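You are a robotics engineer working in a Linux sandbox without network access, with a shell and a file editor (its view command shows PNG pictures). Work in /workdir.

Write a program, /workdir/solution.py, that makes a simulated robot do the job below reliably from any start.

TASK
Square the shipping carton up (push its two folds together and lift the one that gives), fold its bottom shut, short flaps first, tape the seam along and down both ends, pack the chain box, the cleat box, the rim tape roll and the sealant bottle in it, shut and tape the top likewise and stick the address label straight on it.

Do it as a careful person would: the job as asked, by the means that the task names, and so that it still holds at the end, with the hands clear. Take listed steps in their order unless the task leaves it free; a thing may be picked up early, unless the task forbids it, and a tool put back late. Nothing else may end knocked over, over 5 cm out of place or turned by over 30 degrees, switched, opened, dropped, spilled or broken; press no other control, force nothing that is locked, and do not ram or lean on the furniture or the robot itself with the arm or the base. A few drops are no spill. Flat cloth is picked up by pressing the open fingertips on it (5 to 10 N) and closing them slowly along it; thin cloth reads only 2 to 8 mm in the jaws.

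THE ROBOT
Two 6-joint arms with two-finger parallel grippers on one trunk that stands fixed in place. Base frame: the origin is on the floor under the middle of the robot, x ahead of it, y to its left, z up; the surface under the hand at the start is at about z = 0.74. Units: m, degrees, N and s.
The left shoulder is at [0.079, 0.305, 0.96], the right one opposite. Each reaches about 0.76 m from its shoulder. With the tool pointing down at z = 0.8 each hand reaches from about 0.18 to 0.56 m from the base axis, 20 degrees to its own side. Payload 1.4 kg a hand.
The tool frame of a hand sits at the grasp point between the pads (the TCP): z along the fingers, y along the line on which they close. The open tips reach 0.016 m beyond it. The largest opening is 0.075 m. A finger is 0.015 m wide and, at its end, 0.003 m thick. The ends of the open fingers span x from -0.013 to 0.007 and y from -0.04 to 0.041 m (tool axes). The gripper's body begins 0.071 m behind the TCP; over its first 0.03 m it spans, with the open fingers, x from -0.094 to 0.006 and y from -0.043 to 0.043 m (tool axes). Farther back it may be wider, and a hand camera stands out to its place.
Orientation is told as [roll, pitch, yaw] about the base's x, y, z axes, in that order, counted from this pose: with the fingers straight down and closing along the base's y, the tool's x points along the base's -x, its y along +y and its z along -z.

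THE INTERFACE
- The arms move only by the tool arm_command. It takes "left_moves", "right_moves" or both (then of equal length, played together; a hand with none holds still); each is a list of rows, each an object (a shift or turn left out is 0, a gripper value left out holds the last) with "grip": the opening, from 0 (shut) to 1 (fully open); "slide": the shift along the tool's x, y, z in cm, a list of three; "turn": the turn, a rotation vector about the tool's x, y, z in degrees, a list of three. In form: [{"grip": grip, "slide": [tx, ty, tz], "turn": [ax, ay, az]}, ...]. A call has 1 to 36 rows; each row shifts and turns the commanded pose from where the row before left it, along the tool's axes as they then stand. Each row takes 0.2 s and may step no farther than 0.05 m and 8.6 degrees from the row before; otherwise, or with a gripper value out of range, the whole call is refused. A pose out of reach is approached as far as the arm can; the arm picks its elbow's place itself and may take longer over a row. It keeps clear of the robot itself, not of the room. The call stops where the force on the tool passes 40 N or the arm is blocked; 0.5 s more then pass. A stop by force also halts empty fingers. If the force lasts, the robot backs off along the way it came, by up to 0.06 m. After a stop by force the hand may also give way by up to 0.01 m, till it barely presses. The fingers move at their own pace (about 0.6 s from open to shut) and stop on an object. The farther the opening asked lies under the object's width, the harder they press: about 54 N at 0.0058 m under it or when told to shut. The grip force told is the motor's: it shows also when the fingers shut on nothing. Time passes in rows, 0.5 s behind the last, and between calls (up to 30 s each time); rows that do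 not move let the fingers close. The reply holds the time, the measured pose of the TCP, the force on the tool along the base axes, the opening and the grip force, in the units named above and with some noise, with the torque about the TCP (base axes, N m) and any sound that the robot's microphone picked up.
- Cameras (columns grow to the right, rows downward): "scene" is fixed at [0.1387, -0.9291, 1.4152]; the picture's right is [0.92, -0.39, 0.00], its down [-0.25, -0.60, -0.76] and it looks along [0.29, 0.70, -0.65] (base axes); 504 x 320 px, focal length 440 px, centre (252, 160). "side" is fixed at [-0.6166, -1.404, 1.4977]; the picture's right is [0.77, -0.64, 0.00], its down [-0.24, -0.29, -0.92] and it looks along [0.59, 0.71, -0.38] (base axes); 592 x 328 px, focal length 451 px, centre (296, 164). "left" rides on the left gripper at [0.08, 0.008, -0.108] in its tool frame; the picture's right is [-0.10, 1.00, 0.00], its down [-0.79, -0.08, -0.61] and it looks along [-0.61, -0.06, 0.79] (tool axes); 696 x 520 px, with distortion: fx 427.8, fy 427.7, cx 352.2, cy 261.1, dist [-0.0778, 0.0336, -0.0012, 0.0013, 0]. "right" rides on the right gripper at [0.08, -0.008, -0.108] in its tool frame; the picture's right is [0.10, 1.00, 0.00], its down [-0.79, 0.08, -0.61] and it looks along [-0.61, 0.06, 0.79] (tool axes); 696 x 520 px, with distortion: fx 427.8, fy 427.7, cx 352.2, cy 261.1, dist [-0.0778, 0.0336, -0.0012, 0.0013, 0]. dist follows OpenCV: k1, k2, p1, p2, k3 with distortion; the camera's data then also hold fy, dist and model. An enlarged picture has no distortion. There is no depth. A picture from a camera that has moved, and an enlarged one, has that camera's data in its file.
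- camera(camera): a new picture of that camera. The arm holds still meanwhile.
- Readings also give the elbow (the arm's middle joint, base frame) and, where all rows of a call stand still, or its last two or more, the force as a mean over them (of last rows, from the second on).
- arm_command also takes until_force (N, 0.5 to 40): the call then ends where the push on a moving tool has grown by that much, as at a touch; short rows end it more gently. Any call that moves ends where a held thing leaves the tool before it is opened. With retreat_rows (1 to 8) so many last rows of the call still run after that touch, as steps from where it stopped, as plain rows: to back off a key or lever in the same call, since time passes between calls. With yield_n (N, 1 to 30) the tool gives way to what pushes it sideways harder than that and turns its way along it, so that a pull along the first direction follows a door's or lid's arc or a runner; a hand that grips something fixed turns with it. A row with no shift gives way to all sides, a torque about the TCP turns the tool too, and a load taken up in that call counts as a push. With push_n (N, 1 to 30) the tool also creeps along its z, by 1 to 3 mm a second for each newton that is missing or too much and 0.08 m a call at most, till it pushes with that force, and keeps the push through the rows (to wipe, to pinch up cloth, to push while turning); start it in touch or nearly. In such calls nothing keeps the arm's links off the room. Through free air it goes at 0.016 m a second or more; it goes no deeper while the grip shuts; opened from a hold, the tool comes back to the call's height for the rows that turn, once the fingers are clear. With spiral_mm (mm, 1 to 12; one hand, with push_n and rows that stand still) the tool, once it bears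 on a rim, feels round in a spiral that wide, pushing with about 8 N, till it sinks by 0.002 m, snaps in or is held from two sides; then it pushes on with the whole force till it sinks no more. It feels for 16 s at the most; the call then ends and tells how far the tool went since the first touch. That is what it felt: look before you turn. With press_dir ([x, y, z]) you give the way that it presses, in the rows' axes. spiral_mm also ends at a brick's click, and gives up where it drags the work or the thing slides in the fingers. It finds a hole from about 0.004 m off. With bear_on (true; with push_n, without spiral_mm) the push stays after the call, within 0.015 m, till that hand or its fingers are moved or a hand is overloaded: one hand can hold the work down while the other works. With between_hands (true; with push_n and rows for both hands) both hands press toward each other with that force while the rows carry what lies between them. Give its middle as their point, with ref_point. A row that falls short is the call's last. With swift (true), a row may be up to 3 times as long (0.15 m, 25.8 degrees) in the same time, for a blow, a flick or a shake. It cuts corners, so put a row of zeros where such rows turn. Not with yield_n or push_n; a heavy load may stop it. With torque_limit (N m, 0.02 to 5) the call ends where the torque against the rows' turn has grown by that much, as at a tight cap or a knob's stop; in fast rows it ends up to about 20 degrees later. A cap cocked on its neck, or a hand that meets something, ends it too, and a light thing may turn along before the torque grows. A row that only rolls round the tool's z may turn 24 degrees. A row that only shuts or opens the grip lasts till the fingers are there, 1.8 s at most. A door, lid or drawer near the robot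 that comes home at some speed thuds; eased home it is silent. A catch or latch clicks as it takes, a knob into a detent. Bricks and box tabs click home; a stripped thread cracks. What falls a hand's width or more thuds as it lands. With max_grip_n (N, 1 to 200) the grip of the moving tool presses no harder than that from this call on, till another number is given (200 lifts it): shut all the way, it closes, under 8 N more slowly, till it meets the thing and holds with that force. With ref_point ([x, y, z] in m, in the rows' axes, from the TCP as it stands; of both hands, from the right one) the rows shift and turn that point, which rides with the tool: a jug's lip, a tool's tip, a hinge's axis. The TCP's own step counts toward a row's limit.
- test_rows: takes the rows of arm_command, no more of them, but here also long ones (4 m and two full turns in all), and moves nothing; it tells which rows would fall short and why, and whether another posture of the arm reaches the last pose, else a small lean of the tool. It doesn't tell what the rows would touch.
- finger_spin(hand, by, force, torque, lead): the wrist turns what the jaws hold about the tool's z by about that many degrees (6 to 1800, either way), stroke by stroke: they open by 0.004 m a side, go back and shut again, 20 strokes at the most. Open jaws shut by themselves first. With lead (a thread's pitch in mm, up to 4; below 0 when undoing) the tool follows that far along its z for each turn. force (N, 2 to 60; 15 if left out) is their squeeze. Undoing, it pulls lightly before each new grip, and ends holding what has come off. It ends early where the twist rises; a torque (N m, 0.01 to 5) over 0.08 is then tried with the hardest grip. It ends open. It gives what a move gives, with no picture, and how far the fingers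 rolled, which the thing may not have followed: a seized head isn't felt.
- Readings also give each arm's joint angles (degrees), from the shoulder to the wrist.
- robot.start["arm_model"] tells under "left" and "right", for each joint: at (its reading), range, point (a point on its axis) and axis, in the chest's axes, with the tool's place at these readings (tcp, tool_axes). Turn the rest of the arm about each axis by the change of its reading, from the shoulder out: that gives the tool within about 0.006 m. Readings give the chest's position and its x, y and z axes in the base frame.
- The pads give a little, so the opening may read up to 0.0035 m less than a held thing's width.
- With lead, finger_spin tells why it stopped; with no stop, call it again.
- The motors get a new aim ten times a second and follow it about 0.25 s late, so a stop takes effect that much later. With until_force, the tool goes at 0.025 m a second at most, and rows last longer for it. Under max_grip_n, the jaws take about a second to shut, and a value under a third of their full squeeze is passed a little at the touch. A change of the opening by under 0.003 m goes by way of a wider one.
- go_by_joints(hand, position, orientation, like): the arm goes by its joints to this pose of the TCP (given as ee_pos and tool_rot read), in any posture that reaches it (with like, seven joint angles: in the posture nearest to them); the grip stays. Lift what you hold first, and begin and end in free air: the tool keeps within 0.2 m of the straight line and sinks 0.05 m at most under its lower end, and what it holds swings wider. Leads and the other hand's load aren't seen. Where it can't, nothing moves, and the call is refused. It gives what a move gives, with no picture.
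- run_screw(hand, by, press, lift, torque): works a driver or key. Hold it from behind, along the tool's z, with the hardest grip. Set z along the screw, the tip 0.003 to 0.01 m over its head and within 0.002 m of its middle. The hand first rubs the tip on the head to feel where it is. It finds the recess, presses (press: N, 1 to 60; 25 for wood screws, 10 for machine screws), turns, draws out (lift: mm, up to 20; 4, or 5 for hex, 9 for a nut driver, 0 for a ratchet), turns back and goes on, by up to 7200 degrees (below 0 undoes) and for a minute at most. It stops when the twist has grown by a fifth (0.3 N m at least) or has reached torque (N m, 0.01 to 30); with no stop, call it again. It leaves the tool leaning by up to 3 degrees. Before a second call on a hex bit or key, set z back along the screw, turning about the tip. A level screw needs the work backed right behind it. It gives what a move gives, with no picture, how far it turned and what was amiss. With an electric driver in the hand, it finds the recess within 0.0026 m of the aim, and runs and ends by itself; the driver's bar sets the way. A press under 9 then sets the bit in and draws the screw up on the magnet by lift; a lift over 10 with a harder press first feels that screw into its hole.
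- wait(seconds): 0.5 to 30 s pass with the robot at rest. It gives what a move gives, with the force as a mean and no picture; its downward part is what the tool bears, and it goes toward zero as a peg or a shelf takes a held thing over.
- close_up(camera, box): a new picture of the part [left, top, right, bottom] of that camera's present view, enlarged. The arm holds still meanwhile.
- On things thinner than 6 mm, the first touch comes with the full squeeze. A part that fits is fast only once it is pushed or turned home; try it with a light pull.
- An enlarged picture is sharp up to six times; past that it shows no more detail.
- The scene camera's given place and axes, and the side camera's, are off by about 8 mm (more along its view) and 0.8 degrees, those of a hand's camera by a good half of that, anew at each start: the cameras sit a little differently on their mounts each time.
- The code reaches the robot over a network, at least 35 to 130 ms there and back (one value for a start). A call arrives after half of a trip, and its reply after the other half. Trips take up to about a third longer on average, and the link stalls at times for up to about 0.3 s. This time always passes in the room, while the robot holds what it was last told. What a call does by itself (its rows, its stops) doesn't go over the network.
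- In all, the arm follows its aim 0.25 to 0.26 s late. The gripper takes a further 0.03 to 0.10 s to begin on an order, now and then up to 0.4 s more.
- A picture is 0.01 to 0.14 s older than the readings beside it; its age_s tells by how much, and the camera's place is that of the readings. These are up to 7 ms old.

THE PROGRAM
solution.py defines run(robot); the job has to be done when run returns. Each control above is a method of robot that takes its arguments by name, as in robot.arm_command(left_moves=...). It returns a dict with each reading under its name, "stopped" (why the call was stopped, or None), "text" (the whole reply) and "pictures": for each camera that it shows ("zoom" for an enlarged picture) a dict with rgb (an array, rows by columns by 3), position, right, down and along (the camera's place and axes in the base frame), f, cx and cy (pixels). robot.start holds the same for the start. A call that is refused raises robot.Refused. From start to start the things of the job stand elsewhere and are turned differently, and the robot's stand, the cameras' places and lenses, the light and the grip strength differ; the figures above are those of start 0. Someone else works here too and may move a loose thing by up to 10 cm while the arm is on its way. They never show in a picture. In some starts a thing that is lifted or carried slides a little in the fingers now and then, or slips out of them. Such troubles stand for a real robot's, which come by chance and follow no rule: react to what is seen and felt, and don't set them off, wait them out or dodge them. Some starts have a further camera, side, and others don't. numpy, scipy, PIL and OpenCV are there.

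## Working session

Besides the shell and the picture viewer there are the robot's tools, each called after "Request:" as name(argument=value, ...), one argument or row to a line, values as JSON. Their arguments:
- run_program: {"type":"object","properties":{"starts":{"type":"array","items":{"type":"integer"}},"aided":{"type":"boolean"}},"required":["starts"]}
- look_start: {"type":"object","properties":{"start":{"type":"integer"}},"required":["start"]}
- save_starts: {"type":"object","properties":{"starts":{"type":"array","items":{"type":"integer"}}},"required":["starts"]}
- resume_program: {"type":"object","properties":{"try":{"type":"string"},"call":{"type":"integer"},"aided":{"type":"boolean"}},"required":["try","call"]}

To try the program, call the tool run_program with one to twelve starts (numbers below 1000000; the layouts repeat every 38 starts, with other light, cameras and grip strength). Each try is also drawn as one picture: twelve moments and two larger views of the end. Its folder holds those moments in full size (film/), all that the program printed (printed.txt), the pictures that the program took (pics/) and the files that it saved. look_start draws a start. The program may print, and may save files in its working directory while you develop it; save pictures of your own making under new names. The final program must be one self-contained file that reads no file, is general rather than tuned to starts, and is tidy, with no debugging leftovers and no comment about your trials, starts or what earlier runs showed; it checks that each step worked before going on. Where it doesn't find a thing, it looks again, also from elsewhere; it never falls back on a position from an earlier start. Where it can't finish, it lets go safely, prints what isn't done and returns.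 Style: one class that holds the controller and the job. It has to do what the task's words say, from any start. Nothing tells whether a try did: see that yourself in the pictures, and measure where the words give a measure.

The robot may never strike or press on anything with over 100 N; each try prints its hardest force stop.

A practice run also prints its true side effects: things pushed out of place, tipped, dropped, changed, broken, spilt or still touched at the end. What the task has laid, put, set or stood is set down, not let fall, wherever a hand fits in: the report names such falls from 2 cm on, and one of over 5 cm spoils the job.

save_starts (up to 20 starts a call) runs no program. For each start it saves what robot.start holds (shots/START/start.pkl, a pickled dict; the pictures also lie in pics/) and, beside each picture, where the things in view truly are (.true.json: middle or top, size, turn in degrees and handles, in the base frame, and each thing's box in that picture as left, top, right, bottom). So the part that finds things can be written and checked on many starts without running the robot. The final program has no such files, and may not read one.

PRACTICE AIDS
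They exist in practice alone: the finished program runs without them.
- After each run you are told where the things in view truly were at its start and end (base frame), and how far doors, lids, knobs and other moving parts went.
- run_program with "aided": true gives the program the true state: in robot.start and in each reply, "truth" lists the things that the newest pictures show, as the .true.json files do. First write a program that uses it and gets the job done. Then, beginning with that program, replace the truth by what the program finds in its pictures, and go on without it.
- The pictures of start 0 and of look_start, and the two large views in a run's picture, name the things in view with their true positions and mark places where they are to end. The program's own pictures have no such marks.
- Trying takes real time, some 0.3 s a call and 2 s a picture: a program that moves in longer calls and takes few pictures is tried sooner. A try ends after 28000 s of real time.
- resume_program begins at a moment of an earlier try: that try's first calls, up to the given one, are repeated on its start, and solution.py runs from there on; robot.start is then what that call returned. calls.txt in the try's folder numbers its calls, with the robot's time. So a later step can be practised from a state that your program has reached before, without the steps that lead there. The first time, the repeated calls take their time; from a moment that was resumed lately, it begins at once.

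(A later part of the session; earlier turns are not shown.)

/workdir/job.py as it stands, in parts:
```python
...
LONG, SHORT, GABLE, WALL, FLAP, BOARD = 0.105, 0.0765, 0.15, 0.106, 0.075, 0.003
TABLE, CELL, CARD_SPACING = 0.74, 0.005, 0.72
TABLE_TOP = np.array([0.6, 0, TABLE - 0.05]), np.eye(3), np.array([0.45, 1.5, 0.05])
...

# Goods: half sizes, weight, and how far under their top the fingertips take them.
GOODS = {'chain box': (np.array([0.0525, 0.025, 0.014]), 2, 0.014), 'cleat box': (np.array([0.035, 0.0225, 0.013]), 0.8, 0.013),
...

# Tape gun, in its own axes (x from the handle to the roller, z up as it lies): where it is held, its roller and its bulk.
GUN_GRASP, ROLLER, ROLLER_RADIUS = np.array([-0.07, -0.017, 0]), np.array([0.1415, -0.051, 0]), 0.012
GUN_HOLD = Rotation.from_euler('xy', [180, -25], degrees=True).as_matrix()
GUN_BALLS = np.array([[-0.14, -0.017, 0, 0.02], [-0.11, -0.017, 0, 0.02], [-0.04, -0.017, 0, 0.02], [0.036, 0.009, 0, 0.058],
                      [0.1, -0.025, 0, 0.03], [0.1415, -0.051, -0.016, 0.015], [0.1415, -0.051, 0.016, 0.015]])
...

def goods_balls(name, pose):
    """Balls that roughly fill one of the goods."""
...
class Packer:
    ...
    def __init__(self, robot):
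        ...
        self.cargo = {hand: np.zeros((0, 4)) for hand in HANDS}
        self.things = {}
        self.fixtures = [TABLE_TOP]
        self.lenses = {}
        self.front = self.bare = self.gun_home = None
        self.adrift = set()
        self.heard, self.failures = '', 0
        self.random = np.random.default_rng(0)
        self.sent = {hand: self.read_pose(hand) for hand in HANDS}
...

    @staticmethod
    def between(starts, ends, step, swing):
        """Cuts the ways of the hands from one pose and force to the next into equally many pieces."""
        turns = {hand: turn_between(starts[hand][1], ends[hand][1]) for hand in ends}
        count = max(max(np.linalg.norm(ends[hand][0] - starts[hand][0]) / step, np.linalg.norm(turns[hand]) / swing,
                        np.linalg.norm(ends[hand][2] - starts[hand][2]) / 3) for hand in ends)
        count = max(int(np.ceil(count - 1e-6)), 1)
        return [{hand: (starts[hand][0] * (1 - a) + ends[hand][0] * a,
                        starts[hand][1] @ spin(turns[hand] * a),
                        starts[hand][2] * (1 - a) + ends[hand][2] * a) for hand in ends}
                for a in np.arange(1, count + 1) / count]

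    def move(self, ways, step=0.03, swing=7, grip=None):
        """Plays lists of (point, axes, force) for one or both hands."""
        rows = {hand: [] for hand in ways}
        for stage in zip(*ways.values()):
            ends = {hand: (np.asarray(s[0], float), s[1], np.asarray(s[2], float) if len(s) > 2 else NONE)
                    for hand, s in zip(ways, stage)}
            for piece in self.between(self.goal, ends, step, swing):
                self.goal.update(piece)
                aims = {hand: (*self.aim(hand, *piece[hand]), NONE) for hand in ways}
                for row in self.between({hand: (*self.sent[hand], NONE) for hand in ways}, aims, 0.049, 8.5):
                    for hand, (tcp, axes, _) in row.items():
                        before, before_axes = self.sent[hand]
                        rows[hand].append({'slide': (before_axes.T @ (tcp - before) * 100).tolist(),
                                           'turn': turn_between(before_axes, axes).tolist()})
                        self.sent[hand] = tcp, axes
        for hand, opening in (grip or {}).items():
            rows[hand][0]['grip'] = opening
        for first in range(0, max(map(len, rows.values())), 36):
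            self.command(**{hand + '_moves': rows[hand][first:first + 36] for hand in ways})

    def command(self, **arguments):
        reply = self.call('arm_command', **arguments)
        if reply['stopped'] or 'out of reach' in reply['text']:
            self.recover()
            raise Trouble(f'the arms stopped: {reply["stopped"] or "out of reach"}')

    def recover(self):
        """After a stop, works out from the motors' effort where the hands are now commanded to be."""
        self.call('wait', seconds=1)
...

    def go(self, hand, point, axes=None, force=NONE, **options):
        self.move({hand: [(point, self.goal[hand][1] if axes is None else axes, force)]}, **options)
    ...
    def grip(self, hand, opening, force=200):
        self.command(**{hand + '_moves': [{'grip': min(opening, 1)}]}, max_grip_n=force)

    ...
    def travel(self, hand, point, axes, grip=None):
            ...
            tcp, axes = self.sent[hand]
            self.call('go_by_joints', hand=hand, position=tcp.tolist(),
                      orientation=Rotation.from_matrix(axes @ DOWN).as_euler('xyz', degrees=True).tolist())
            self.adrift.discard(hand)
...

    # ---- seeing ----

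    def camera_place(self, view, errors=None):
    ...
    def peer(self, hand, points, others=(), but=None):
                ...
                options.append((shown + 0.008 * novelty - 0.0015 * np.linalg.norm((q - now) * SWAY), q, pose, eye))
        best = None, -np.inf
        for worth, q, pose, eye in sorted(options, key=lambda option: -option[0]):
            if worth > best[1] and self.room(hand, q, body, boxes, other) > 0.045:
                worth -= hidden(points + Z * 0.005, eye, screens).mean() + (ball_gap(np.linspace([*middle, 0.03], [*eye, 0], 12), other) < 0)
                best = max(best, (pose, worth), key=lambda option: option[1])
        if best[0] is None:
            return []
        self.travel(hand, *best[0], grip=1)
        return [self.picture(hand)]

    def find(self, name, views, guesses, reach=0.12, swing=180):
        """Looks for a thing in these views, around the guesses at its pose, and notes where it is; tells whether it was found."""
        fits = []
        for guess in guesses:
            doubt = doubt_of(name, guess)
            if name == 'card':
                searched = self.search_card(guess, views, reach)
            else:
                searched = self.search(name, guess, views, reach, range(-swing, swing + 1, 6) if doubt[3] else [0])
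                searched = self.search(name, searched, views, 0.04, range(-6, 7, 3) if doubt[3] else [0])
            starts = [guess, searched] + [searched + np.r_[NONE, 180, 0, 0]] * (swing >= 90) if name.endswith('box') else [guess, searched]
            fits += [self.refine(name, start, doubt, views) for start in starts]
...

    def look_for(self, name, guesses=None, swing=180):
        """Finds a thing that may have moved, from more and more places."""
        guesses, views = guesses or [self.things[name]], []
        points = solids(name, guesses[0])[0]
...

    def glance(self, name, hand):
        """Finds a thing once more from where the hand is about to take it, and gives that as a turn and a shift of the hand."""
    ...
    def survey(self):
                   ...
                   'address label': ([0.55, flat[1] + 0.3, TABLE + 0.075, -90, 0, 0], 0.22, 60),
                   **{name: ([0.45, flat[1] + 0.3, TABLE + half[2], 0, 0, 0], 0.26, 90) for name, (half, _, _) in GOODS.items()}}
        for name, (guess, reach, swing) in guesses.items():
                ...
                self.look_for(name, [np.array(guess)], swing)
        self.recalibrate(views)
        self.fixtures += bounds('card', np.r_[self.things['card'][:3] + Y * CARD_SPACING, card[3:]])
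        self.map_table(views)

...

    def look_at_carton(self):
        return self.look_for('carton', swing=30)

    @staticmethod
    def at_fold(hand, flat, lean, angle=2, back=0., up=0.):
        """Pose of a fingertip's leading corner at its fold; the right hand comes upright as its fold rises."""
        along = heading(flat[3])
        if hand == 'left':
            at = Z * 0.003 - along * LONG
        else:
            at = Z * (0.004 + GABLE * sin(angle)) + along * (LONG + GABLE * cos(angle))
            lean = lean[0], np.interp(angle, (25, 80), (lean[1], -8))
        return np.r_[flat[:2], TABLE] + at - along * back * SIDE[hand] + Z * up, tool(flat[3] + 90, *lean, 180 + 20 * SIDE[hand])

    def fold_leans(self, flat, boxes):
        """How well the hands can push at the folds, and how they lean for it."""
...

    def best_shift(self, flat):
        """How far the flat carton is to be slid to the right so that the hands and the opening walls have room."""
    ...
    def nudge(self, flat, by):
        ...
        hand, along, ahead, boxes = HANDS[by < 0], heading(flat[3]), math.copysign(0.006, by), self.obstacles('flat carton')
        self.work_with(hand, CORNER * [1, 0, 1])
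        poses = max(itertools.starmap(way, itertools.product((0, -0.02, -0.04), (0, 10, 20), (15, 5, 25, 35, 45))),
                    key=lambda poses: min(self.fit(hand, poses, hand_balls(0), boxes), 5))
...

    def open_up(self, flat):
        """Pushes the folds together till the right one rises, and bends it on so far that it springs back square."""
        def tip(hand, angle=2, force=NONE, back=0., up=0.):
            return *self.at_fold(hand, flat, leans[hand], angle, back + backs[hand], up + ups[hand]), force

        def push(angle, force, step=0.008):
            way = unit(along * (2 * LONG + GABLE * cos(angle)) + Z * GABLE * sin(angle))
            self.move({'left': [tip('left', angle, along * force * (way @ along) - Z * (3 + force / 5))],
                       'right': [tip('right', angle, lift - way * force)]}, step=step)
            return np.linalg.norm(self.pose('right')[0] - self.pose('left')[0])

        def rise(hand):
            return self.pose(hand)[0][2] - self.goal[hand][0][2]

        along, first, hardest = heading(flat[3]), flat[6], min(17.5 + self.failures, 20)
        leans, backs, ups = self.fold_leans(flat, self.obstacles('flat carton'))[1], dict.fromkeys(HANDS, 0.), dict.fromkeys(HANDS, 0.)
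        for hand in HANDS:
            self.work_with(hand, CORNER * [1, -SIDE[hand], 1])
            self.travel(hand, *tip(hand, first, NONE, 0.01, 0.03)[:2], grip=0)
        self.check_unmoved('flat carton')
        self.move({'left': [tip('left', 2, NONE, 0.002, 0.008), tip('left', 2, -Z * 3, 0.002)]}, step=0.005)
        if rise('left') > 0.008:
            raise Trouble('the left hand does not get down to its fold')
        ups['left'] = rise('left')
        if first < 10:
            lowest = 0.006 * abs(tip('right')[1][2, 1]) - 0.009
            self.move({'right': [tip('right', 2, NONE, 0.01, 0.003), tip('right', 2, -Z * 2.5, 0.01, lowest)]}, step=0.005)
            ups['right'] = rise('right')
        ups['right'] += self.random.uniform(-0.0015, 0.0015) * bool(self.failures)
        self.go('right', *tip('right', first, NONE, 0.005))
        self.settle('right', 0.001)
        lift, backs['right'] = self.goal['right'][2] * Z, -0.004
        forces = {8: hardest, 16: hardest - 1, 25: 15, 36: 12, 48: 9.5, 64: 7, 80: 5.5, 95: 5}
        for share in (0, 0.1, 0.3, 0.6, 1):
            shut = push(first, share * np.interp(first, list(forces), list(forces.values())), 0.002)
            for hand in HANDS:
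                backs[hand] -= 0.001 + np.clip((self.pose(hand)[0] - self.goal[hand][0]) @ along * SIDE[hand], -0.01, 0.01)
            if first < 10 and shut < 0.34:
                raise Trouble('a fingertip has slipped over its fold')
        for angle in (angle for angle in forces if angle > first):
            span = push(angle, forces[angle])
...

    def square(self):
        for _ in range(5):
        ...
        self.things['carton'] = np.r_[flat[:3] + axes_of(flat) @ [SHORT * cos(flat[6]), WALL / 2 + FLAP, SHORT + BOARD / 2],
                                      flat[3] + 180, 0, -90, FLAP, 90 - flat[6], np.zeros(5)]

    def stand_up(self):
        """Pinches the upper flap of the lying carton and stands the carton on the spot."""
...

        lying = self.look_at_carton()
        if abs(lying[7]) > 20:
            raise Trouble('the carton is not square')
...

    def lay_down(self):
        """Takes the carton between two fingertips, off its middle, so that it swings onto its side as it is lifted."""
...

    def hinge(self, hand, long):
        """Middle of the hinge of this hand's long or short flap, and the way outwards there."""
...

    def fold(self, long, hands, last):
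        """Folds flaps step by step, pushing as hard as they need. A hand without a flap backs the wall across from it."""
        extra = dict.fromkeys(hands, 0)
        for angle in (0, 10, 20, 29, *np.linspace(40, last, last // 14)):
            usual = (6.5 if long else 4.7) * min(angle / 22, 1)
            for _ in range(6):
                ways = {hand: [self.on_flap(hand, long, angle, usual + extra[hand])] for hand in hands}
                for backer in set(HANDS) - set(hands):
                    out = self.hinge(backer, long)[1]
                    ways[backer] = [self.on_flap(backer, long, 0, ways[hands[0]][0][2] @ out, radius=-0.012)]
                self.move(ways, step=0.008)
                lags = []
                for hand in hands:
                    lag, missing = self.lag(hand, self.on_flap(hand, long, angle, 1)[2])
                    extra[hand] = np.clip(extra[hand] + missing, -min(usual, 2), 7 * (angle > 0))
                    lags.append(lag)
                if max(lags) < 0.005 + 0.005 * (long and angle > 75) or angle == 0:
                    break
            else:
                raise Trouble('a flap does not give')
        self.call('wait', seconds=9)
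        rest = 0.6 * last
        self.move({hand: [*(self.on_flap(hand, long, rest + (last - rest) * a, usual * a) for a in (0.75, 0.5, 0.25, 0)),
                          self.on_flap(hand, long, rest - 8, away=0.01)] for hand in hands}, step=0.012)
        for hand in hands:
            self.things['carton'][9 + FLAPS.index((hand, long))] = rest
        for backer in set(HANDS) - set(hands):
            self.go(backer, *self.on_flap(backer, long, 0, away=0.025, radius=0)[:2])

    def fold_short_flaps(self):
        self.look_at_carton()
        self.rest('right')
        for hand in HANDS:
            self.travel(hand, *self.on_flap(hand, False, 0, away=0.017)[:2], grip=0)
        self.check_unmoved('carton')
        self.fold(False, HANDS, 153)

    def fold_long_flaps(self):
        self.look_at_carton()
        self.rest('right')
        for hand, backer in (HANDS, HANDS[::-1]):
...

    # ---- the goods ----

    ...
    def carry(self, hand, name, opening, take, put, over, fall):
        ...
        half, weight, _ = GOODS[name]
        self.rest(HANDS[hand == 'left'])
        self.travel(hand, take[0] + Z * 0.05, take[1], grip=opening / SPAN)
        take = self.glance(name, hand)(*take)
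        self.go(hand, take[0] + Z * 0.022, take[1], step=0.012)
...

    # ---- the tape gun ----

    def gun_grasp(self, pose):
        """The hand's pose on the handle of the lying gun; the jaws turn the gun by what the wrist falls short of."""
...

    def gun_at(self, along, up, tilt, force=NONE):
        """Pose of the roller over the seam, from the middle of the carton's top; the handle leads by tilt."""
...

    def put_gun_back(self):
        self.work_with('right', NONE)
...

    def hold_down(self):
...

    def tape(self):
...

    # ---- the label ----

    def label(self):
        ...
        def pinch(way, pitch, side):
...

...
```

```bash
cd /workdir; for s in 29 4 31; do echo "# $s"; awk '/== 2/,/== 3/' runs/068_start$s/trace.txt | grep -E "open_up:10(8[6-9]|9)|found|open_up:1079" | cut -c1-135 | tail -22; done
```

```text
# 29
   [124] found flat carton 4v 0.94/694 u0.2 [494 -179 741] -74  err [0 1 -1] 0.2
   [136] found flat carton 4v 0.99/679 u0.2 [490 -158 741] -75  err [-1 0 -1] -0.4
   [148] found flat carton 4v 0.92/639 u0.2 [484 -135 742] -77  err [-1 -1 0] -0.6
   [179] found flat carton 4v 0.87/660 u0.2 [484 -134 741] -76  err [-1 0 -1] -0.4
   [207] open_up:1086 |l [457 -24 742] e[-1 -1 0] a0 F[0 0 -2] |r [496 -184 896] e[-2 8 0] a2 F[0 0 -9] r107
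   [208] open_up:1087 |l [448 14 849] e[0 -1 -3] a0 F[-1 1 1] r108
   [211] open_up:1089 |r [460 -128 835] e[-22 -5 -22] a5 F[1 1 -2] r130
   [212] open_up:1091 |r [460 -115 825] e[-18 -5 -16] a4 F[1 1 -2] r117
   [213] open_up:1091 |r [461 -105 812] e[-15 -5 -14] a4 F[1 2 -3] r110
   [214] open_up:1091 |r [460 -97 796] e[-14 -5 -13] a3 F[1 1 -3] r104
   [216] open_up:1095 |r [494 -202 888] e[-6 -1 -10] a2 F[-1 0 2] r80
   [217] open_up:1096 |r [501 -211 935] e[-3 2 -5] a0 F[-1 -1 2] r80
   [226] found flat carton 4v 0.96/533 u0.2 [454 -1 740] -92  err [0 -2 -2] 0.1
   [244] open_up:1086 |l [449 99 740] e[-8 2 -7] a1 F[1 0 -1] |r [437 -77 860] e[-15 -14 -27] a6 F[0 2 -3] r114
   [245] open_up:1087 |l [458 137 851] e[-1 0 -6] a0 F[0 1 1] r105
   [247] open_up:1089 |r [446 11 837] e[-9 -14 -6] a3 F[1 2 -4] r135
   [248] open_up:1091 |r [451 26 837] e[-4 -12 9] a2 F[1 4 -7] r135
   [250] open_up:1095 |r [449 -59 877] e[-3 -3 -9] a1 F[0 0 1] r92
   [251] open_up:1096 |r [449 -68 922] e[-3 0 -5] a0 F[0 -1 2] r92
   [259] found flat carton 4v 0.91/688 u0.2 [450 51 740] -110  err [-1 0 -2] 0.7
# 4
   [154] found flat carton 4v 0.98/705 u0.2 [457 -263 741] -96  err [-1 0 -1] 0.0
   [165] found flat carton 4v 0.97/739 u0.2 [456 -284 741] -96  err [-1 1 -1] -0.6
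   [201] found flat carton 4v 0.96/688 u0.2 [447 -292 741] -91  err [0 2 -1] -0.5
   [213] found flat carton 4v 0.98/719 u0.2 [447 -264 741] -91  err [0 0 -1] -0.3
   [241] open_up:1086 |l [449 -157 741] e[-1 -2 -1] a1 F[-1 1 -1] |r [450 -335 893] e[4 -3 1] a0 F[-1 2 -8] r103
   [242] open_up:1087 |l [454 -114 852] e[3 1 -1] a0 F[-1 0 1] r107
   [245] open_up:1089 |r [445 -256 853] e[-3 0 2] a1 F[5 2 -10] r135
   [246] open_up:1091 |r [467 -254 854] e[19 -12 19] a5 F[3 4 -8] r135
   [248] open_up:1095 |r [441 -336 885] e[-5 0 -8] a2 F[-1 0 2] r101
   [249] open_up:1096 |r [445 -348 930] e[-1 0 -4] a1 F[-1 0 1] r92
   [258] found flat carton 4v 0.98/802 u0.2 [455 -257 740] -92  err [0 -1 -2] 0.1
# 31
   [97] found flat carton 4v 1.00/680 u0.2 [379 -178 741] -89  err [0 0 -1] 0.9
   [125] open_up:1086 |l [371 -64 742] e[-6 1 0] a1 F[1 0 -3] |r [376 -238 890] e[-5 6 0] a2 F[1 1 -9] r105
   [126] open_up:1087 |l [373 -23 851] e[-4 2 -1] a0 F[0 0 0] r104
   [129] open_up:1089 |r [374 -168 851] e[-5 0 2] a1 F[2 2 -7] r135
   [130] open_up:1091 |r [385 -155 854] e[6 -1 20] a2 F[5 5 -14] r135
   [132] open_up:1095 |r [378 -247 887] e[-2 1 -4] a1 F[-1 0 2] r98
   [133] open_up:1096 |r [381 -261 932] e[0 0 -1] a1 F[0 0 1] r91
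   [141] found flat carton 4v 0.96/827 u0.2 [386 -159 739] -91  err [0 1 -3] 0.0
```

```bash
cd /workdir; cat tmp/fit3.py; cat off.py; for s in 31 16; do awk '/== 4/,/== 6/' runs/068_start$s/trace.txt | grep -E "fold:" | cut -c1-150 | head -24; done
```

```text
import sys; sys.path.insert(0,'/workdir')
from job import *
from scipy.optimize import differential_evolution, minimize
seam=135; D,N=heading(seam),heading(seam-90); A=np.column_stack([D,-N,Z]); c=SPOT
B=stack([(c+s*D*(.1035+.1)+Z*.0895,A,np.array([.1,.3,.0895])) for s in(1,-1)]+[(c+s*N*(.075+.1)+Z*.0915,A,np.array([.3,.1,.0915])) for s in(1,-1)])
B2=stack([(c+s*D*.105+Z*.0895,A,np.array([.0015,.078,.0895])) for s in(1,-1)]+[(c+s*N*.0765+Z*.0915,A,np.array([.107,.0015,.0915])) for s in(1,-1)])
def clear(v,h,body):
    al,ac,lean,side,cam=v
    ax=tool(seam+cam,lean,side,0); g=1
    for up in (0,.05,.1):
        p=SPOT+D*al/1000+N*ac/1000+Z*(.006+h+up)
        q,m=inverse('right',p-ax@TIP,ax)
        if m<10: return -.05+m/1000
        b=arm_balls('right',q,body)
        g=min(g,box_gaps(b[:len(body)],B).min(),box_gaps(b[len(body):],B2).min())
    return g
name,h,w=sys.argv[1],float(sys.argv[2]),float(sys.argv[3]); body=hand_balls(w); side=float(sys.argv[4])
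rng=np.random.default_rng(0)
print(name,h)
for ac in(50,35,20,5,-10,-25,-40,-52):
    row=''
    for al in eval(sys.argv[5]):
        V=rng.uniform([-10,-side,0],[32,side,360],(260,3)); f=lambda v:-clear([al,ac,v[0],np.clip(v[1],-side,side),v[2]],h,body); s=np.array([f(v) for v in V])
        r=min((minimize(f,V[i],method='Nelder-Mead',options=dict(initial_simplex=V[i]+np.vstack([np.zeros(3),np.eye(3)*6]),maxfev=90)) for i in np.argsort(s)[:3]),key=lambda r:r.fun)
        row+='%3.0f(%3.0f%4.0f%4.0f)'%(-r.fun*1e3,r.x[0],np.clip(r.x[1],-side,side),wrap(r.x[2])) if r.fun<-.002 else ' '*16
    print('%3d'%ac,row,flush=True)
"""offline helpers"""
import sys,pickle,time,json,glob; sys.path.insert(0,'/workdir'); sys.path.insert(0,'/workdir/tmp')
from job import *
from lay import things
np.set_printoptions(precision=4,suppress=True,linewidth=200)
def fake(start): return Packer(SimpleNamespace(start=start))
def draw(P,view,items,scale=1,cmap=None):
    im=view.rgb[...,::-1].copy() if cmap is None else np.dstack([(colour_map(view,cmap)*255).astype(np.uint8)]*3)
    for c in cv2.findContours(255-view.free,cv2.RETR_LIST,cv2.CHAIN_APPROX_NONE)[0]: cv2.polylines(im,[c],True,(255,255,0),1)
    for name,pose in items:
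        pl=P.camera_place(view); cs,parts=solids(name,pose); r=render(view.free.shape,pixels(view,pl,cs),cs,parts,pl[0])
        for c in cv2.findContours((r==2).astype(np.uint8),cv2.RETR_LIST,cv2.CHAIN_APPROX_NONE)[0]: cv2.polylines(im,[c],True,(255,0,255),1)
        for p in P.sight(name,pose,view,.004,P.obstacles(name)).at: cv2.circle(im,tuple(np.round(p).astype(int)),1,(0,255,0),-1)
    return cv2.resize(im,None,fx=scale,fy=scale,interpolation=cv2.INTER_AREA)
def sheet(ims,cols,out='/workdir/tmp/m.png'):
    h=max(i.shape[0] for i in ims); w=max(i.shape[1] for i in ims); S=np.zeros((h*-(-len(ims)//cols),w*cols,3),np.uint8)
    for k,i in enumerate(ims): S[k//cols*h:k//cols*h+i.shape[0],k%cols*w:k%cols*w+i.shape[1]]=i
    cv2.imwrite(out,S)
def loads(path):
    out=[]
    with open(path,'rb') as f:
        while True:
            try: out.append(pickle.load(f))
            except EOFError: return out
class Rec:
    """a run's finds and views, offline"""
    def __init__(s,run):
        s.d=f'/workdir/runs/{run}'; s.finds=loads(s.d+'/finds.pkl'); s.metas=loads(s.d+'/views.pkl'); st=int(run.split('start')[1])
        try: s.start=pickle.load(open(s.d+'/start.pkl','rb'))
        except FileNotFoundError: s.start=pickle.load(open(f'/workdir/shots/{st}/start.pkl','rb'))
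        s.P=fake(s.start); files=sorted(glob.glob(f'{s.d}/pics/*.png'),key=lambda f:int(f.split('/')[-1].split('_')[0])); files=[f for f in files if '/000_' not in f]
        s.metas=[m for k,m in enumerate(s.metas) if sum(o[0]==m[0] for o in s.metas)==1]; s.files=files
    def view(s,n,cam):
        P=s.P
        if n==0: P.reading=s.start; return P.view_of(cam,s.start['pictures'][cam])
        k=[k for k,m in enumerate(s.metas) if m[0]==n and m[1]==cam][0]; _,_,meta,P.reading=s.metas[k]
        f=sorted(glob.glob(f'{s.d}/pics/*.png'),key=lambda f:int(f.split('/')[-1].split('_')[0]))[k-len(s.metas)]
        return P.view_of(cam,dict(meta,rgb=cv2.imread(f)[...,::-1].copy()))
    def pick(s,name=None,n=None,k=0):
        f=[f for f in s.finds if name in(None,f['name']) and n in(None,f['n'])][k]; P=s.P
        P.errors=dict(f['errors']); P.mount=dict(f['mount']); P.things={k:v.copy() for k,v in f['things'].items()}; P.fixtures=f['fixtures']
        f['v']=[s.view(*v) for v in f['views']]
        return f
def crop(P,view,name,pose,size=220,cmap=None,pad=1.5,lines=True):
    pl=P.camera_place(view); cs,parts=solids(name,pose); sp=pixels(view,pl,cs); H,W=view.free.shape
    c=(sp.max(0)+sp.min(0))/2; half=max(np.ptp(sp,axis=0).max()/2*pad,12)
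    if not(0<c[0]<W and 0<c[1]<H): return None
    k=size/2/half; M=np.array([[k,0,size/2-k*c[0]],[0,k,size/2-k*c[1]]])
    src=view.rgb[...,::-1].copy() if cmap is None else np.dstack([(colour_map(view,cmap)*255).astype(np.uint8)]*3)
    im=cv2.warpAffine(src,M,(size,size),flags=cv2.INTER_LINEAR); T=lambda p:p@M[:,:2].T+M[:,2]
    if lines:
        r=render((size,size),T(sp),cs,parts,pl[0])
        for q in cv2.findContours((r==2).astype(np.uint8),cv2.RETR_LIST,cv2.CHAIN_APPROX_NONE)[0]: cv2.polylines(im,[q],True,(255,0,255),1)
        s=P.sight(name,pose,view,.004,P.obstacles(name))
        for p in (T(s.at) if len(s.at) else []): cv2.circle(im,tuple(np.round(p).astype(int)),1,(0,255,0),-1)
        cv2.putText(im,'%d/%d'%(len(s.at),s.visible),(2,12),0,.45,(0,255,255),1)
    return im
def tpose(f,name):
    t=f['truth'][{'tape gun':'red tape gun'}.get(name,name)]; return np.r_[t['centre'],t['yaw'],0,0]
   [179] fold:1187 |l [324 -66 976] e[-4 1 2] a0 F[1 -1 -1] |r [490 -231 973] e[4 -2 -1] a0 F[0 0 0] l-0 r1 b1 f0
   [180] fold:1187 |l [332 -75 977] e[-4 0 2] a1 F[2 -2 -2] |r [478 -222 973] e[-1 -1 -2] a1 F[-1 1 0] l8 r9 b1 f0
   [181] fold:1187 |l [339 -83 974] e[-5 0 2] a0 F[4 -4 -3] |r [469 -216 970] e[-2 -2 -3] a1 F[-2 3 -1] l18 r17 b1 f0
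   [182] fold:1187 |l [347 -91 970] e[-4 -2 1] a1 F[4 -4 -4] |r [463 -209 967] e[-1 -2 -2] a1 F[-3 3 -2] l29 r26 b1 f0
   [183] fold:1187 |l [354 -100 964] e[-4 -3 2] a1 F[4 -4 -5] |r [458 -203 963] e[1 -4 -1] a1 F[-2 3 -3] l41 r35 b1 f0
   [184] fold:1187 |l [360 -107 955] e[-5 -4 1] a1 F[4 -3 -7] |r [451 -194 953] e[1 -2 -1] a1 F[-2 2 -3] l55 r52 b-0 f-1
   [185] fold:1187 |l [364 -111 946] e[-5 -3 1] a2 F[3 -2 -9] |r [449 -190 947] e[3 -3 3] a1 F[-2 2 -5] l69 r60 b-1 f-2
   [186] fold:1187 |l [363 -106 920] e[-8 5 -15] a3 F[1 0 -7] |r [443 -184 931] e[1 -1 -3] a1 F[-1 1 -5] l101 r82 b-1 f-2
   [187] fold:1187 |l [362 -103 907] e[-12 10 -17] a4 F[1 0 -6] |r [443 -186 920] e[3 -4 -2] a1 F[0 0 -5] l119 r94 b-1 f-2
   [188] fold:1187 |l [365 -104 903] e[-9 9 -10] a3 F[1 0 -5] |r [443 -185 912] e[3 -3 1] a1 F[1 0 -5] l121 r106 b-1 f-2
   [189] fold:1187 |l [365 -106 897] e[-8 6 -4] a1 F[0 0 -4] |r [445 -185 899] e[3 -1 -1] a1 F[1 -1 -4] l125 r121 b-1 f-2
   [190] fold:1187 |l [362 -105 891] e[-7 3 2] a1 F[0 1 -4] |r [449 -188 890] e[4 -2 1] a1 F[2 -1 -3] l130 r132 b-1 f-2
   [191] fold:1187 |l [360 -102 883] e[-4 1 4] a1 F[-1 1 -3] |r [454 -194 882] e[4 -3 3] a1 F[2 -1 -3] l139 r145 b-1 f-2
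   [192] fold:1187 |l [353 -96 876] e[-5 1 6] a1 F[-1 2 -3] |r [457 -198 877] e[1 0 6] a1 F[3 -2 -4] l151 r153 b-1 f-2
   [194] fold:1199 |l [367 -110 935] e[-5 2 -5] a1 F[0 0 0] |r [441 -183 935] e[-1 0 -3] a0 F[0 0 1] l92 r93 b-1 f-2
   [209] fold:1187 |l [457 -90 975] e[-1 2 -3] a1 F[0 0 0] |r [337 -207 909] e[-1 -1 0] a0 F[1 0 -1] l92 r93 b-1 f-2
   [210] fold:1187 |l [448 -97 976] e[-2 3 -2] a1 F[-1 -3 -1] |r [338 -205 910] e[1 1 1] a0 F[2 2 1] l92 r93 b8 f-2
   [211] fold:1187 |l [442 -102 976] e[0 6 0] a1 F[-3 -5 -4] |r [338 -204 910] e[1 2 1] a0 F[3 3 1] l92 r93 b17 f-2
   [212] fold:1187 |l [437 -106 972] e[0 7 -1] a1 F[-4 -6 -4] |r [338 -207 910] e[1 -1 1] a0 F[5 5 -1] l92 r93 b22 f-2
   [213] fold:1187 |l [432 -111 971] e[2 8 2] a1 F[-4 -6 -6] |r [338 -207 910] e[0 -1 1] a0 F[5 5 -1] l92 r93 b31 f-2
   [214] fold:1187 |l [429 -113 968] e[-2 5 0] a1 F[-5 -5 -6] |r [338 -207 910] e[0 -1 1] a0 F[5 5 -1] l92 r93 b37 f-1
   [215] fold:1187 |l [422 -120 960] e[-3 3 -3] a1 F[-4 -4 -7] |r [338 -207 910] e[0 -1 1] a0 F[5 4 0] l92 r93 b53 f-1
   [216] fold:1187 |l [418 -124 952] e[-3 4 -4] a1 F[-3 -3 -7] |r [338 -207 910] e[1 -1 1] a0 F[4 4 0] l92 r93 b65 f-1
   [217] fold:1187 |l [416 -125 947] e[-1 5 -2] a1 F[-2 -3 -8] |r [338 -207 910] e[1 -1 1] a0 F[3 3 -1] l92 r93 b72 f-1
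   [315] fold:1187 |l [333 -67 975] e[1 -1 1] a1 F[0 0 0] |r [491 -231 972] e[1 -3 -2] a0 F[0 0 0] l1 r1 b1 f0
   [316] fold:1187 |l [340 -73 975] e[0 1 1] a1 F[2 -2 -1] |r [479 -222 970] e[-3 -2 -4] a1 F[-2 1 0] l9 r11 b1 f0
   [317] fold:1187 |l [347 -81 973] e[0 1 0] a0 F[3 -3 -2] |r [473 -215 968] e[-1 -2 -5] a1 F[-3 2 -1] l19 r18 b1 f0
   [318] fold:1187 |l [354 -89 968] e[0 0 -1] a1 F[3 -3 -2] |r [471 -212 966] e[3 -6 -3] a1 F[-3 3 -1] l30 r23 b1 f0
   [319] fold:1187 |l [361 -97 962] e[0 -1 -1] a1 F[3 -2 -3] |r [462 -203 960] e[2 -5 -4] a1 F[-3 3 -2] l43 r38 b1 f0
   [320] fold:1187 |l [365 -102 956] e[-2 0 2] a0 F[3 -3 -4] |r [456 -196 951] e[2 -5 -3] a1 F[-3 3 -3] l53 r53 b1 f0
   [321] fold:1187 |l [371 -108 944] e[-1 -1 -1] a1 F[2 -1 -5] |r [454 -192 945] e[5 -6 0] a2 F[-2 2 -5] l73 r63 b1 f0
   [322] fold:1187 |l [372 -110 931] e[-3 0 -4] a1 F[1 -1 -5] |r [450 -188 930] e[4 -6 -3] a2 F[-2 1 -5] l88 r85 b1 f0
   [323] fold:1187 |l [375 -111 921] e[-2 1 -3] a1 F[0 0 -4] |r [451 -189 920] e[7 -8 -2] a2 F[-1 1 -5] l102 r100 b1 f0
   [324] fold:1187 |l [374 -111 907] e[-3 2 -5] a1 F[0 1 -4] |r [445 -189 908] e[1 -8 -3] a1 F[0 0 -4] l116 r114 b1 f0
   [325] fold:1187 |l [373 -109 896] e[-2 2 -4] a1 F[-1 1 -3] |r [444 -185 898] e[-1 -2 -2] a1 F[1 -1 -3] l126 r122 b1 f0
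   [326] fold:1187 |l [371 -106 889] e[-1 2 0] a1 F[-1 1 -3] |r [446 -185 890] e[-2 1 0] a0 F[1 -1 -2] l134 r130 b1 f0
   [327] fold:1187 |l [365 -101 879] e[-3 1 0] a1 F[-1 2 -2] |r [452 -192 880] e[-1 -1 0] a0 F[2 -2 -2] l146 r143 b1 f0
   [328] fold:1187 |l [361 -96 873] e[0 0 2] a0 F[-1 1 -2] |r [457 -197 874] e[-2 0 3] a0 F[2 -2 -3] l155 r153 b1 f0
   [330] fold:1199 |l [377 -110 937] e[2 0 -3] a1 F[-1 1 1] |r [443 -183 933] e[-2 0 -5] a1 F[0 -1 1] l94 r93 b1 f0
   [344] fold:1187 |l [468 -90 973] e[2 0 -5] a1 F[0 0 0] |r [342 -206 907] e[-5 -1 -2] a0 F[2 1 -2] l94 r93 b1 f0
   [345] fold:1187 |l [457 -99 977] e[-1 -1 -1] a1 F[-1 -2 -1] |r [345 -204 910] e[-2 2 1] a1 F[3 2 -1] l94 r92 b8 f0
   [346] fold:1187 |l [452 -105 975] e[1 0 -1] a1 F[-3 -4 -2] |r [345 -204 909] e[-2 1 0] a1 F[5 4 -1] l94 r92 b17 f0
   [347] fold:1187 |l [451 -106 974] e[7 4 1] a1 F[-4 -5 -4] |r [344 -204 909] e[-2 1 0] a1 F[5 4 -1] l94 r92 b19 f0
   [348] fold:1187 |l [451 -107 974] e[6 3 1] a1 F[-5 -5 -4] |r [344 -204 910] e[-3 1 1] a1 F[6 5 -2] l94 r92 b21 f0
   [349] fold:1187 |l [449 -108 974] e[5 3 1] a0 F[-5 -6 -4] |r [344 -204 909] e[-3 1 0] a0 F[6 5 -2] l94 r92 b22 f0
   [350] fold:1187 |l [441 -115 969] e[3 1 1] a0 F[-5 -5 -6] |r [344 -204 909] e[-3 1 0] a1 F[6 5 -2] l94 r92 b38 f0
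   [351] fold:1187 |l [433 -123 958] e[0 -1 -5] a1 F[-5 -3 -6] |r [344 -204 910] e[-2 1 1] a1 F[6 4 -2] l94 r92 b58 f0
   [352] fold:1187 |l [431 -125 954] e[2 1 -3] a1 F[-3 -3 -7] |r [344 -204 910] e[-2 1 1] a1 F[4 3 -1] l94 r92 b64 f0
```

```bash
cd /workdir; cat > e1.py <<'EOF'
from ed import *
# ---- constants
swap("# Goods: half sizes", "# Tape gun, in", '''# Goods: half sizes and weight.
GOODS = {'chain box': (np.array([0.0525, 0.025, 0.014]), 2), 'cleat box': (np.array([0.035, 0.0225, 0.013]), 0.8),
         'rim tape roll': (np.array([0.028, 0.028, 0.0135]), 0.3), 'sealant bottle': (np.array([0.018, 0.018, 0.037]), 0.6)}
ROUND = ('rim tape roll', 'sealant bottle')
# How they go in: the fingertips' place along and across the seam and their height, the hand's turn and lean there, the style
# of the grasp (see hold) and the width in the jaws. The roll lies on the chain box, and the bottle is held by its cap.
PACKING = {'chain box': ((-0.043, 0.012, 0.035), (181, 21, -12), (21, 0, 0, 0), 0.05),
           'cleat box': ((0.074, 0.018, 0.046), (-17, 25, 4), (-3, 0, 0.02, 0), 0.045),
           'rim tape roll': ((-0.006, 0.012, 0.066), (182, 2, -2), (2, 0, 0.002, 0), 0.056),
           'sealant bottle': ((-0.005, -0.05, 0.066), (100, 9, -4), (9, 0, 0.002, 0.022), 0.02)}
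# Styles of taking them and of setting them down upright: when they are upright, tipped over lengthwise, or on their side.
STYLES = ([((lean, sideways), (lean, 0, 0, 0.001)) for lean in (0, -15, 15, -30) for sideways in (0, -15, 15, -30, 30)],
          [((-45, 0), (45, 0, 0, -0.005)), ((38, 0), (-52, 0, 0, 0.002))],
          [((lean, 0), (lean, sideways, 0, 0.03)) for lean in (0, -15, 15) for sideways in (-50, 50)])

''')
rep('''GUN_BALLS = np.array(''', '''GUN_STYLES = ((0, 25), (180, -35), (0, 10), (180, -45), (0, -10), (0, -30))
GUN_BALLS = np.array(''')
rep('''def goods_balls(name, pose):''', '''def extents(name, pose):
    """Half the length, width and height of one of the goods as it lies."""
    return np.abs(axes_of(np.r_[NONE, 0, pose[4:]])) @ GOODS[name][0]


def postures(name, pose):
    """The poses in which one of the goods may lie at a place."""
    return [np.r_[pose[:2], TABLE + GOODS[name][0][up], pose[3], tilts]
            for up, tilts in ((2, (0, 0)), (0, (90, 0)), (1, (0, 90)))[:3 - (name in ROUND)]]


def goods_balls(name, pose):''')
rep('''        self.things = {}
        self.fixtures = [TABLE_TOP]
        self.lenses = {}
        self.front = self.bare = self.gun_home = None
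        self.adrift = set()
        self.heard, self.failures = '', 0
''', '''        self.things, self.held, self.lenses = {}, {}, {}
        self.fixtures = [TABLE_TOP]
        self.front = self.bare = self.gun_home = self.former = self.seen_at = None
        self.adrift, self.lost, self.undone = set(), set(), []
        self.heard, self.failures, self.strips = '', 0, 0
''')
# ---- arms
rep("aims, 0.049, 8.5):", "aims, min(1.3 * step, 0.049), 8.5):")
rep("self.command(**{hand + '_moves': rows[hand][first:first + 36] for hand in ways})", "self.act('arm_command', **{hand + '_moves': rows[hand][first:first + 36] for hand in ways})")
swap("    def command(self", "    def go(self", '''    def act(self, control, **arguments):
        """Runs a control that moves the arms, and makes sure that it got through."""
        reply = self.call(control, **arguments)
        if reply['stopped'] or 'out of reach' in reply['text']:
            self.recover(reply['stopped'] or '')
            raise Trouble(f'the arms stopped: {reply["stopped"] or "out of reach"}')

    def recover(self, why):
        """After a stop, works out from the motors' effort where the hands are now commanded to be."""
        self.call('wait', seconds=1)
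        self.adrift = set(HANDS)
        for hand in HANDS:
            q = inverse(hand, *self.read_pose(hand))[0]
            points, joint_axes, tcp, _ = forward(hand, q)
            effort = (np.cross(joint_axes, tcp - points) @ self.reading[hand + '_wrist_force']
                      + joint_axes @ self.reading[hand + '_ft_torque'])
            self.sent[hand] = forward(hand, q - np.degrees(effort / STIFFNESS) / (1 + FLEX))[2:]
            if f'({hand} hand): the held thing left' in why or hand in self.held and self.opening(hand) < 0.005:
                self.unload(hand)
            self.goal[hand] = (*self.pose(hand), self.felt(hand))

''')
rep("self.command(**{hand + '_moves': [{'grip': min(opening, 1)}]}, max_grip_n=force)", "self.act('arm_command', **{hand + '_moves': [{'grip': min(opening, 1)}]}, max_grip_n=force)")
rep('''            self.call('go_by_joints', hand=hand, position=tcp.tolist(),
                      orientation=''', '''            self.act('go_by_joints', hand=hand, position=tcp.tolist(),
                     orientation=''')
rep('''    # ---- seeing ----
''', '''    def take(self, grasp):
        """Takes a thing with this grasp and lifts it."""
        hand = grasp.hand
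        self.rest(HANDS[hand == 'left'])
        self.work_with(hand, TIP)
        self.travel(hand, grasp.pose[0] - grasp.way, grasp.pose[1], grip=grasp.opening / SPAN)
        point, axes = grasp.pose = self.glance(grasp.name, hand)(*grasp.pose)
        self.go(hand, point - grasp.way * 0.42, axes, step=0.012)
        self.settle(hand)
        self.shift(hand, grasp.way * 0.42, step=0.008)
        self.grip(hand, 0, grasp.squeeze)
        if abs(self.opening(hand) - grasp.width + 0.001) > 0.008:
            raise Trouble(f'the {grasp.name} is not in the jaws as it should be')
        grasp.lying, self.held[hand] = self.things.pop(grasp.name), grasp
        self.load[hand], self.cargo[hand] = grasp.load, grasp.cargo
        self.go(hand, point + Z * 0.07, step=0.015)

    def put(self, hand, point, axes, over=0.06, leeway=0.035):
        """Sets down what the hand holds, coming in from over this pose, and draws back."""
        grasp = self.held[hand]
        self.work_with(hand, TIP)
        self.travel(hand, point + Z * over, axes)
        self.settle(hand)
        for up in np.linspace(over, 0.015, int(over / 0.04) + 1)[1:]:
            self.go(hand, point + Z * up, axes, self.goal[hand][2], step=0.012)
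            if np.linalg.norm(self.pose(hand)[0] - self.goal[hand][0]) > leeway:
                raise Trouble(f'something is in the way of the {grasp.name}')
        self.settle(hand)
        self.shift(hand, -Z * 0.015, step=0.006)
        self.unload(hand)
        self.move({hand: [self.goal[hand]]}, step=0.01, grip={hand: (self.opening(hand) + grasp.play) / SPAN})
        self.go(hand, point + (Z * over if grasp.name in GOODS else -axes[:, 2] * 0.08), step=0.012)

    def put_back(self, hand):
        grasp = self.held[hand]
        self.put(hand, *(grasp.home or grasp.pose))

    def unload(self, hand):
        """Notes that the hand holds nothing any more, and that what it held is somewhere below."""
        if hand in self.held:
            grasp, (point, axes) = self.held.pop(hand), self.pose(hand)
            middle = point + axes @ (grasp.load[1] - self.point[hand])
            turned = azimuth(axes[:, 1]) - azimuth(grasp.pose[1][:, 1])
            self.things[grasp.name] = np.r_[middle[:2], grasp.lying[2], grasp.lying[3] + turned, grasp.lying[4:]]
            self.lost.add(grasp.name)
        self.load[hand], self.cargo[hand] = (0, NONE), np.zeros((0, 4))

    # ---- seeing ----
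''')
# ---- finding
swap("        fits = []\n        for guess in guesses:", "    def look_for(self", '''        best = None
        for rank, guess in enumerate(guesses):
            doubt = doubt_of(name, guess)
            if name == 'card':
                searched = self.search_card(guess, views, reach)
            else:
                searched = self.search(name, guess, views, reach, range(-swing, swing + 1, 6) if doubt[3] else [0])
                searched = self.search(name, searched, views, 0.04, range(-6, 7, 3) if doubt[3] else [0])
            for start in [guess, searched] + ([searched + np.r_[NONE, 180, 0, 0]] if name.endswith('box') else []):
                fit = self.refine(name, start, doubt, views)
                fit.worth = fit.share - (fit.unsure > 0.003) - bool(rank) * (0.1 if name in GOODS else 0.02)
                best = fit if best is None or fit.worth > best.worth else best
            if best.share > 0.85 and name != 'carton':
                break
        if best.share < 0.55 or best.unsure > 0.003:
            return False
        self.things[name] = best.pose
        self.lost.discard(name)
        return True

''')
rep("guesses, views = guesses or [self.things[name]], []", "guesses, views = guesses or (postures(name, self.things[name]) if name in GOODS else [self.things[name]]), []")
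rep('''    def glance(self, name, hand):''', '''    def shows_inside(self, name):
        """Whether one of the goods shows in the open carton, from one of a few places."""
        top, seam = self.carton
        floor = top + block((-0.07, 0, 0.07), (-0.04, 0, 0.04), [0.04 - WALL]) @ turn(Z, seam).T
        rim, views = top + block((-LONG, LONG), (-SHORT, SHORT), [0]) @ turn(Z, seam).T, []
        for _ in range(3):
            views += self.peer('right', floor, views)
            for view in views[-1:]:
                place, window = self.camera_place(view), np.zeros_like(view.free)
                paint(window, pixels(view, place, rim), 1)
                shown = (colour_map(view, SHAPES[name][0]) > 0.6) & (window * view.free > 0)
                if shown.sum() * (np.linalg.norm(place[0] - floor.mean(0)) / view.focal[0]) ** 2 > 0.00015:
                    return True
        return False

    def find_lost(self):
        """Finds what has left the hands, on the table or else in the carton, where it counts as packed."""
        for name in sorted(self.lost):
            near = name in GOODS and 'carton' in self.things and np.linalg.norm((self.things[name] - self.things['carton'][:6])[:2]) < 0.18
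            if near and self.shows_inside(name):
                del self.things[name]
                self.lost.discard(name)
            else:
                self.look_for(name)

    def glance(self, name, hand):''')
rep("for name, (half, _, _) in GOODS.items()}}", "for name, (half, _) in GOODS.items()}}")
rep('''        self.recalibrate(views)
''', '''        self.recalibrate(views)
        self.gun_home = self.things['tape gun']
''')
# ---- carton
swap("    def look_at_carton(self):", "    @staticmethod\n    def at_fold", '''    def look_at_carton(self):
        """Finds the carton as it is meant to be by now, or else, in part or wholly, as it was; unless nothing has moved since."""
        if self.seen_at != self.reading['t']:
            meant = self.things['carton']
            changed = np.abs(meant - self.former) > [0.03, 0.03, 0.03, *[15] * 10]
            guesses = [meant] + [self.former] * bool(changed.any())
            if changed[9:].sum() == 2 and not changed[5]:
                guesses += [np.where(np.arange(13) == flap, self.former, meant) for flap in 9 + np.flatnonzero(changed[9:])]
            self.former, self.seen_at = self.look_for('carton', guesses, 36).copy(), self.reading['t']
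        return self.things['carton']

''')
swap("    def fold_leans(self", "    def best_shift", '''    def face_fold(self, hand, flat, lean):
        """Makes the leading corner the working point, and gives the jaws' opening: the right hand's other finger is a prop
        on the table that holds the corner at the height of the fold's upper layer."""
        opening = 0 if hand == 'left' else PROP / abs(self.at_fold(hand, flat, lean)[1][2, 1]) - 0.006
        self.work_with(hand, CORNER * [1, -SIDE[hand], 1] + Y * opening / 2)
        return opening

    def fold_leans(self, flat, boxes):
        """How well the hands can push at the folds, and how they lean for it."""
        def worth(hand, lean):
            body = hand_balls(self.face_fold(hand, flat, lean))
            poses = [self.at_fold(hand, flat, lean, angle, 0.008, 0.002 * (hand == 'right'))
                     for angle in ((2,) if hand == 'left' else (flat[6], 80, 105))]
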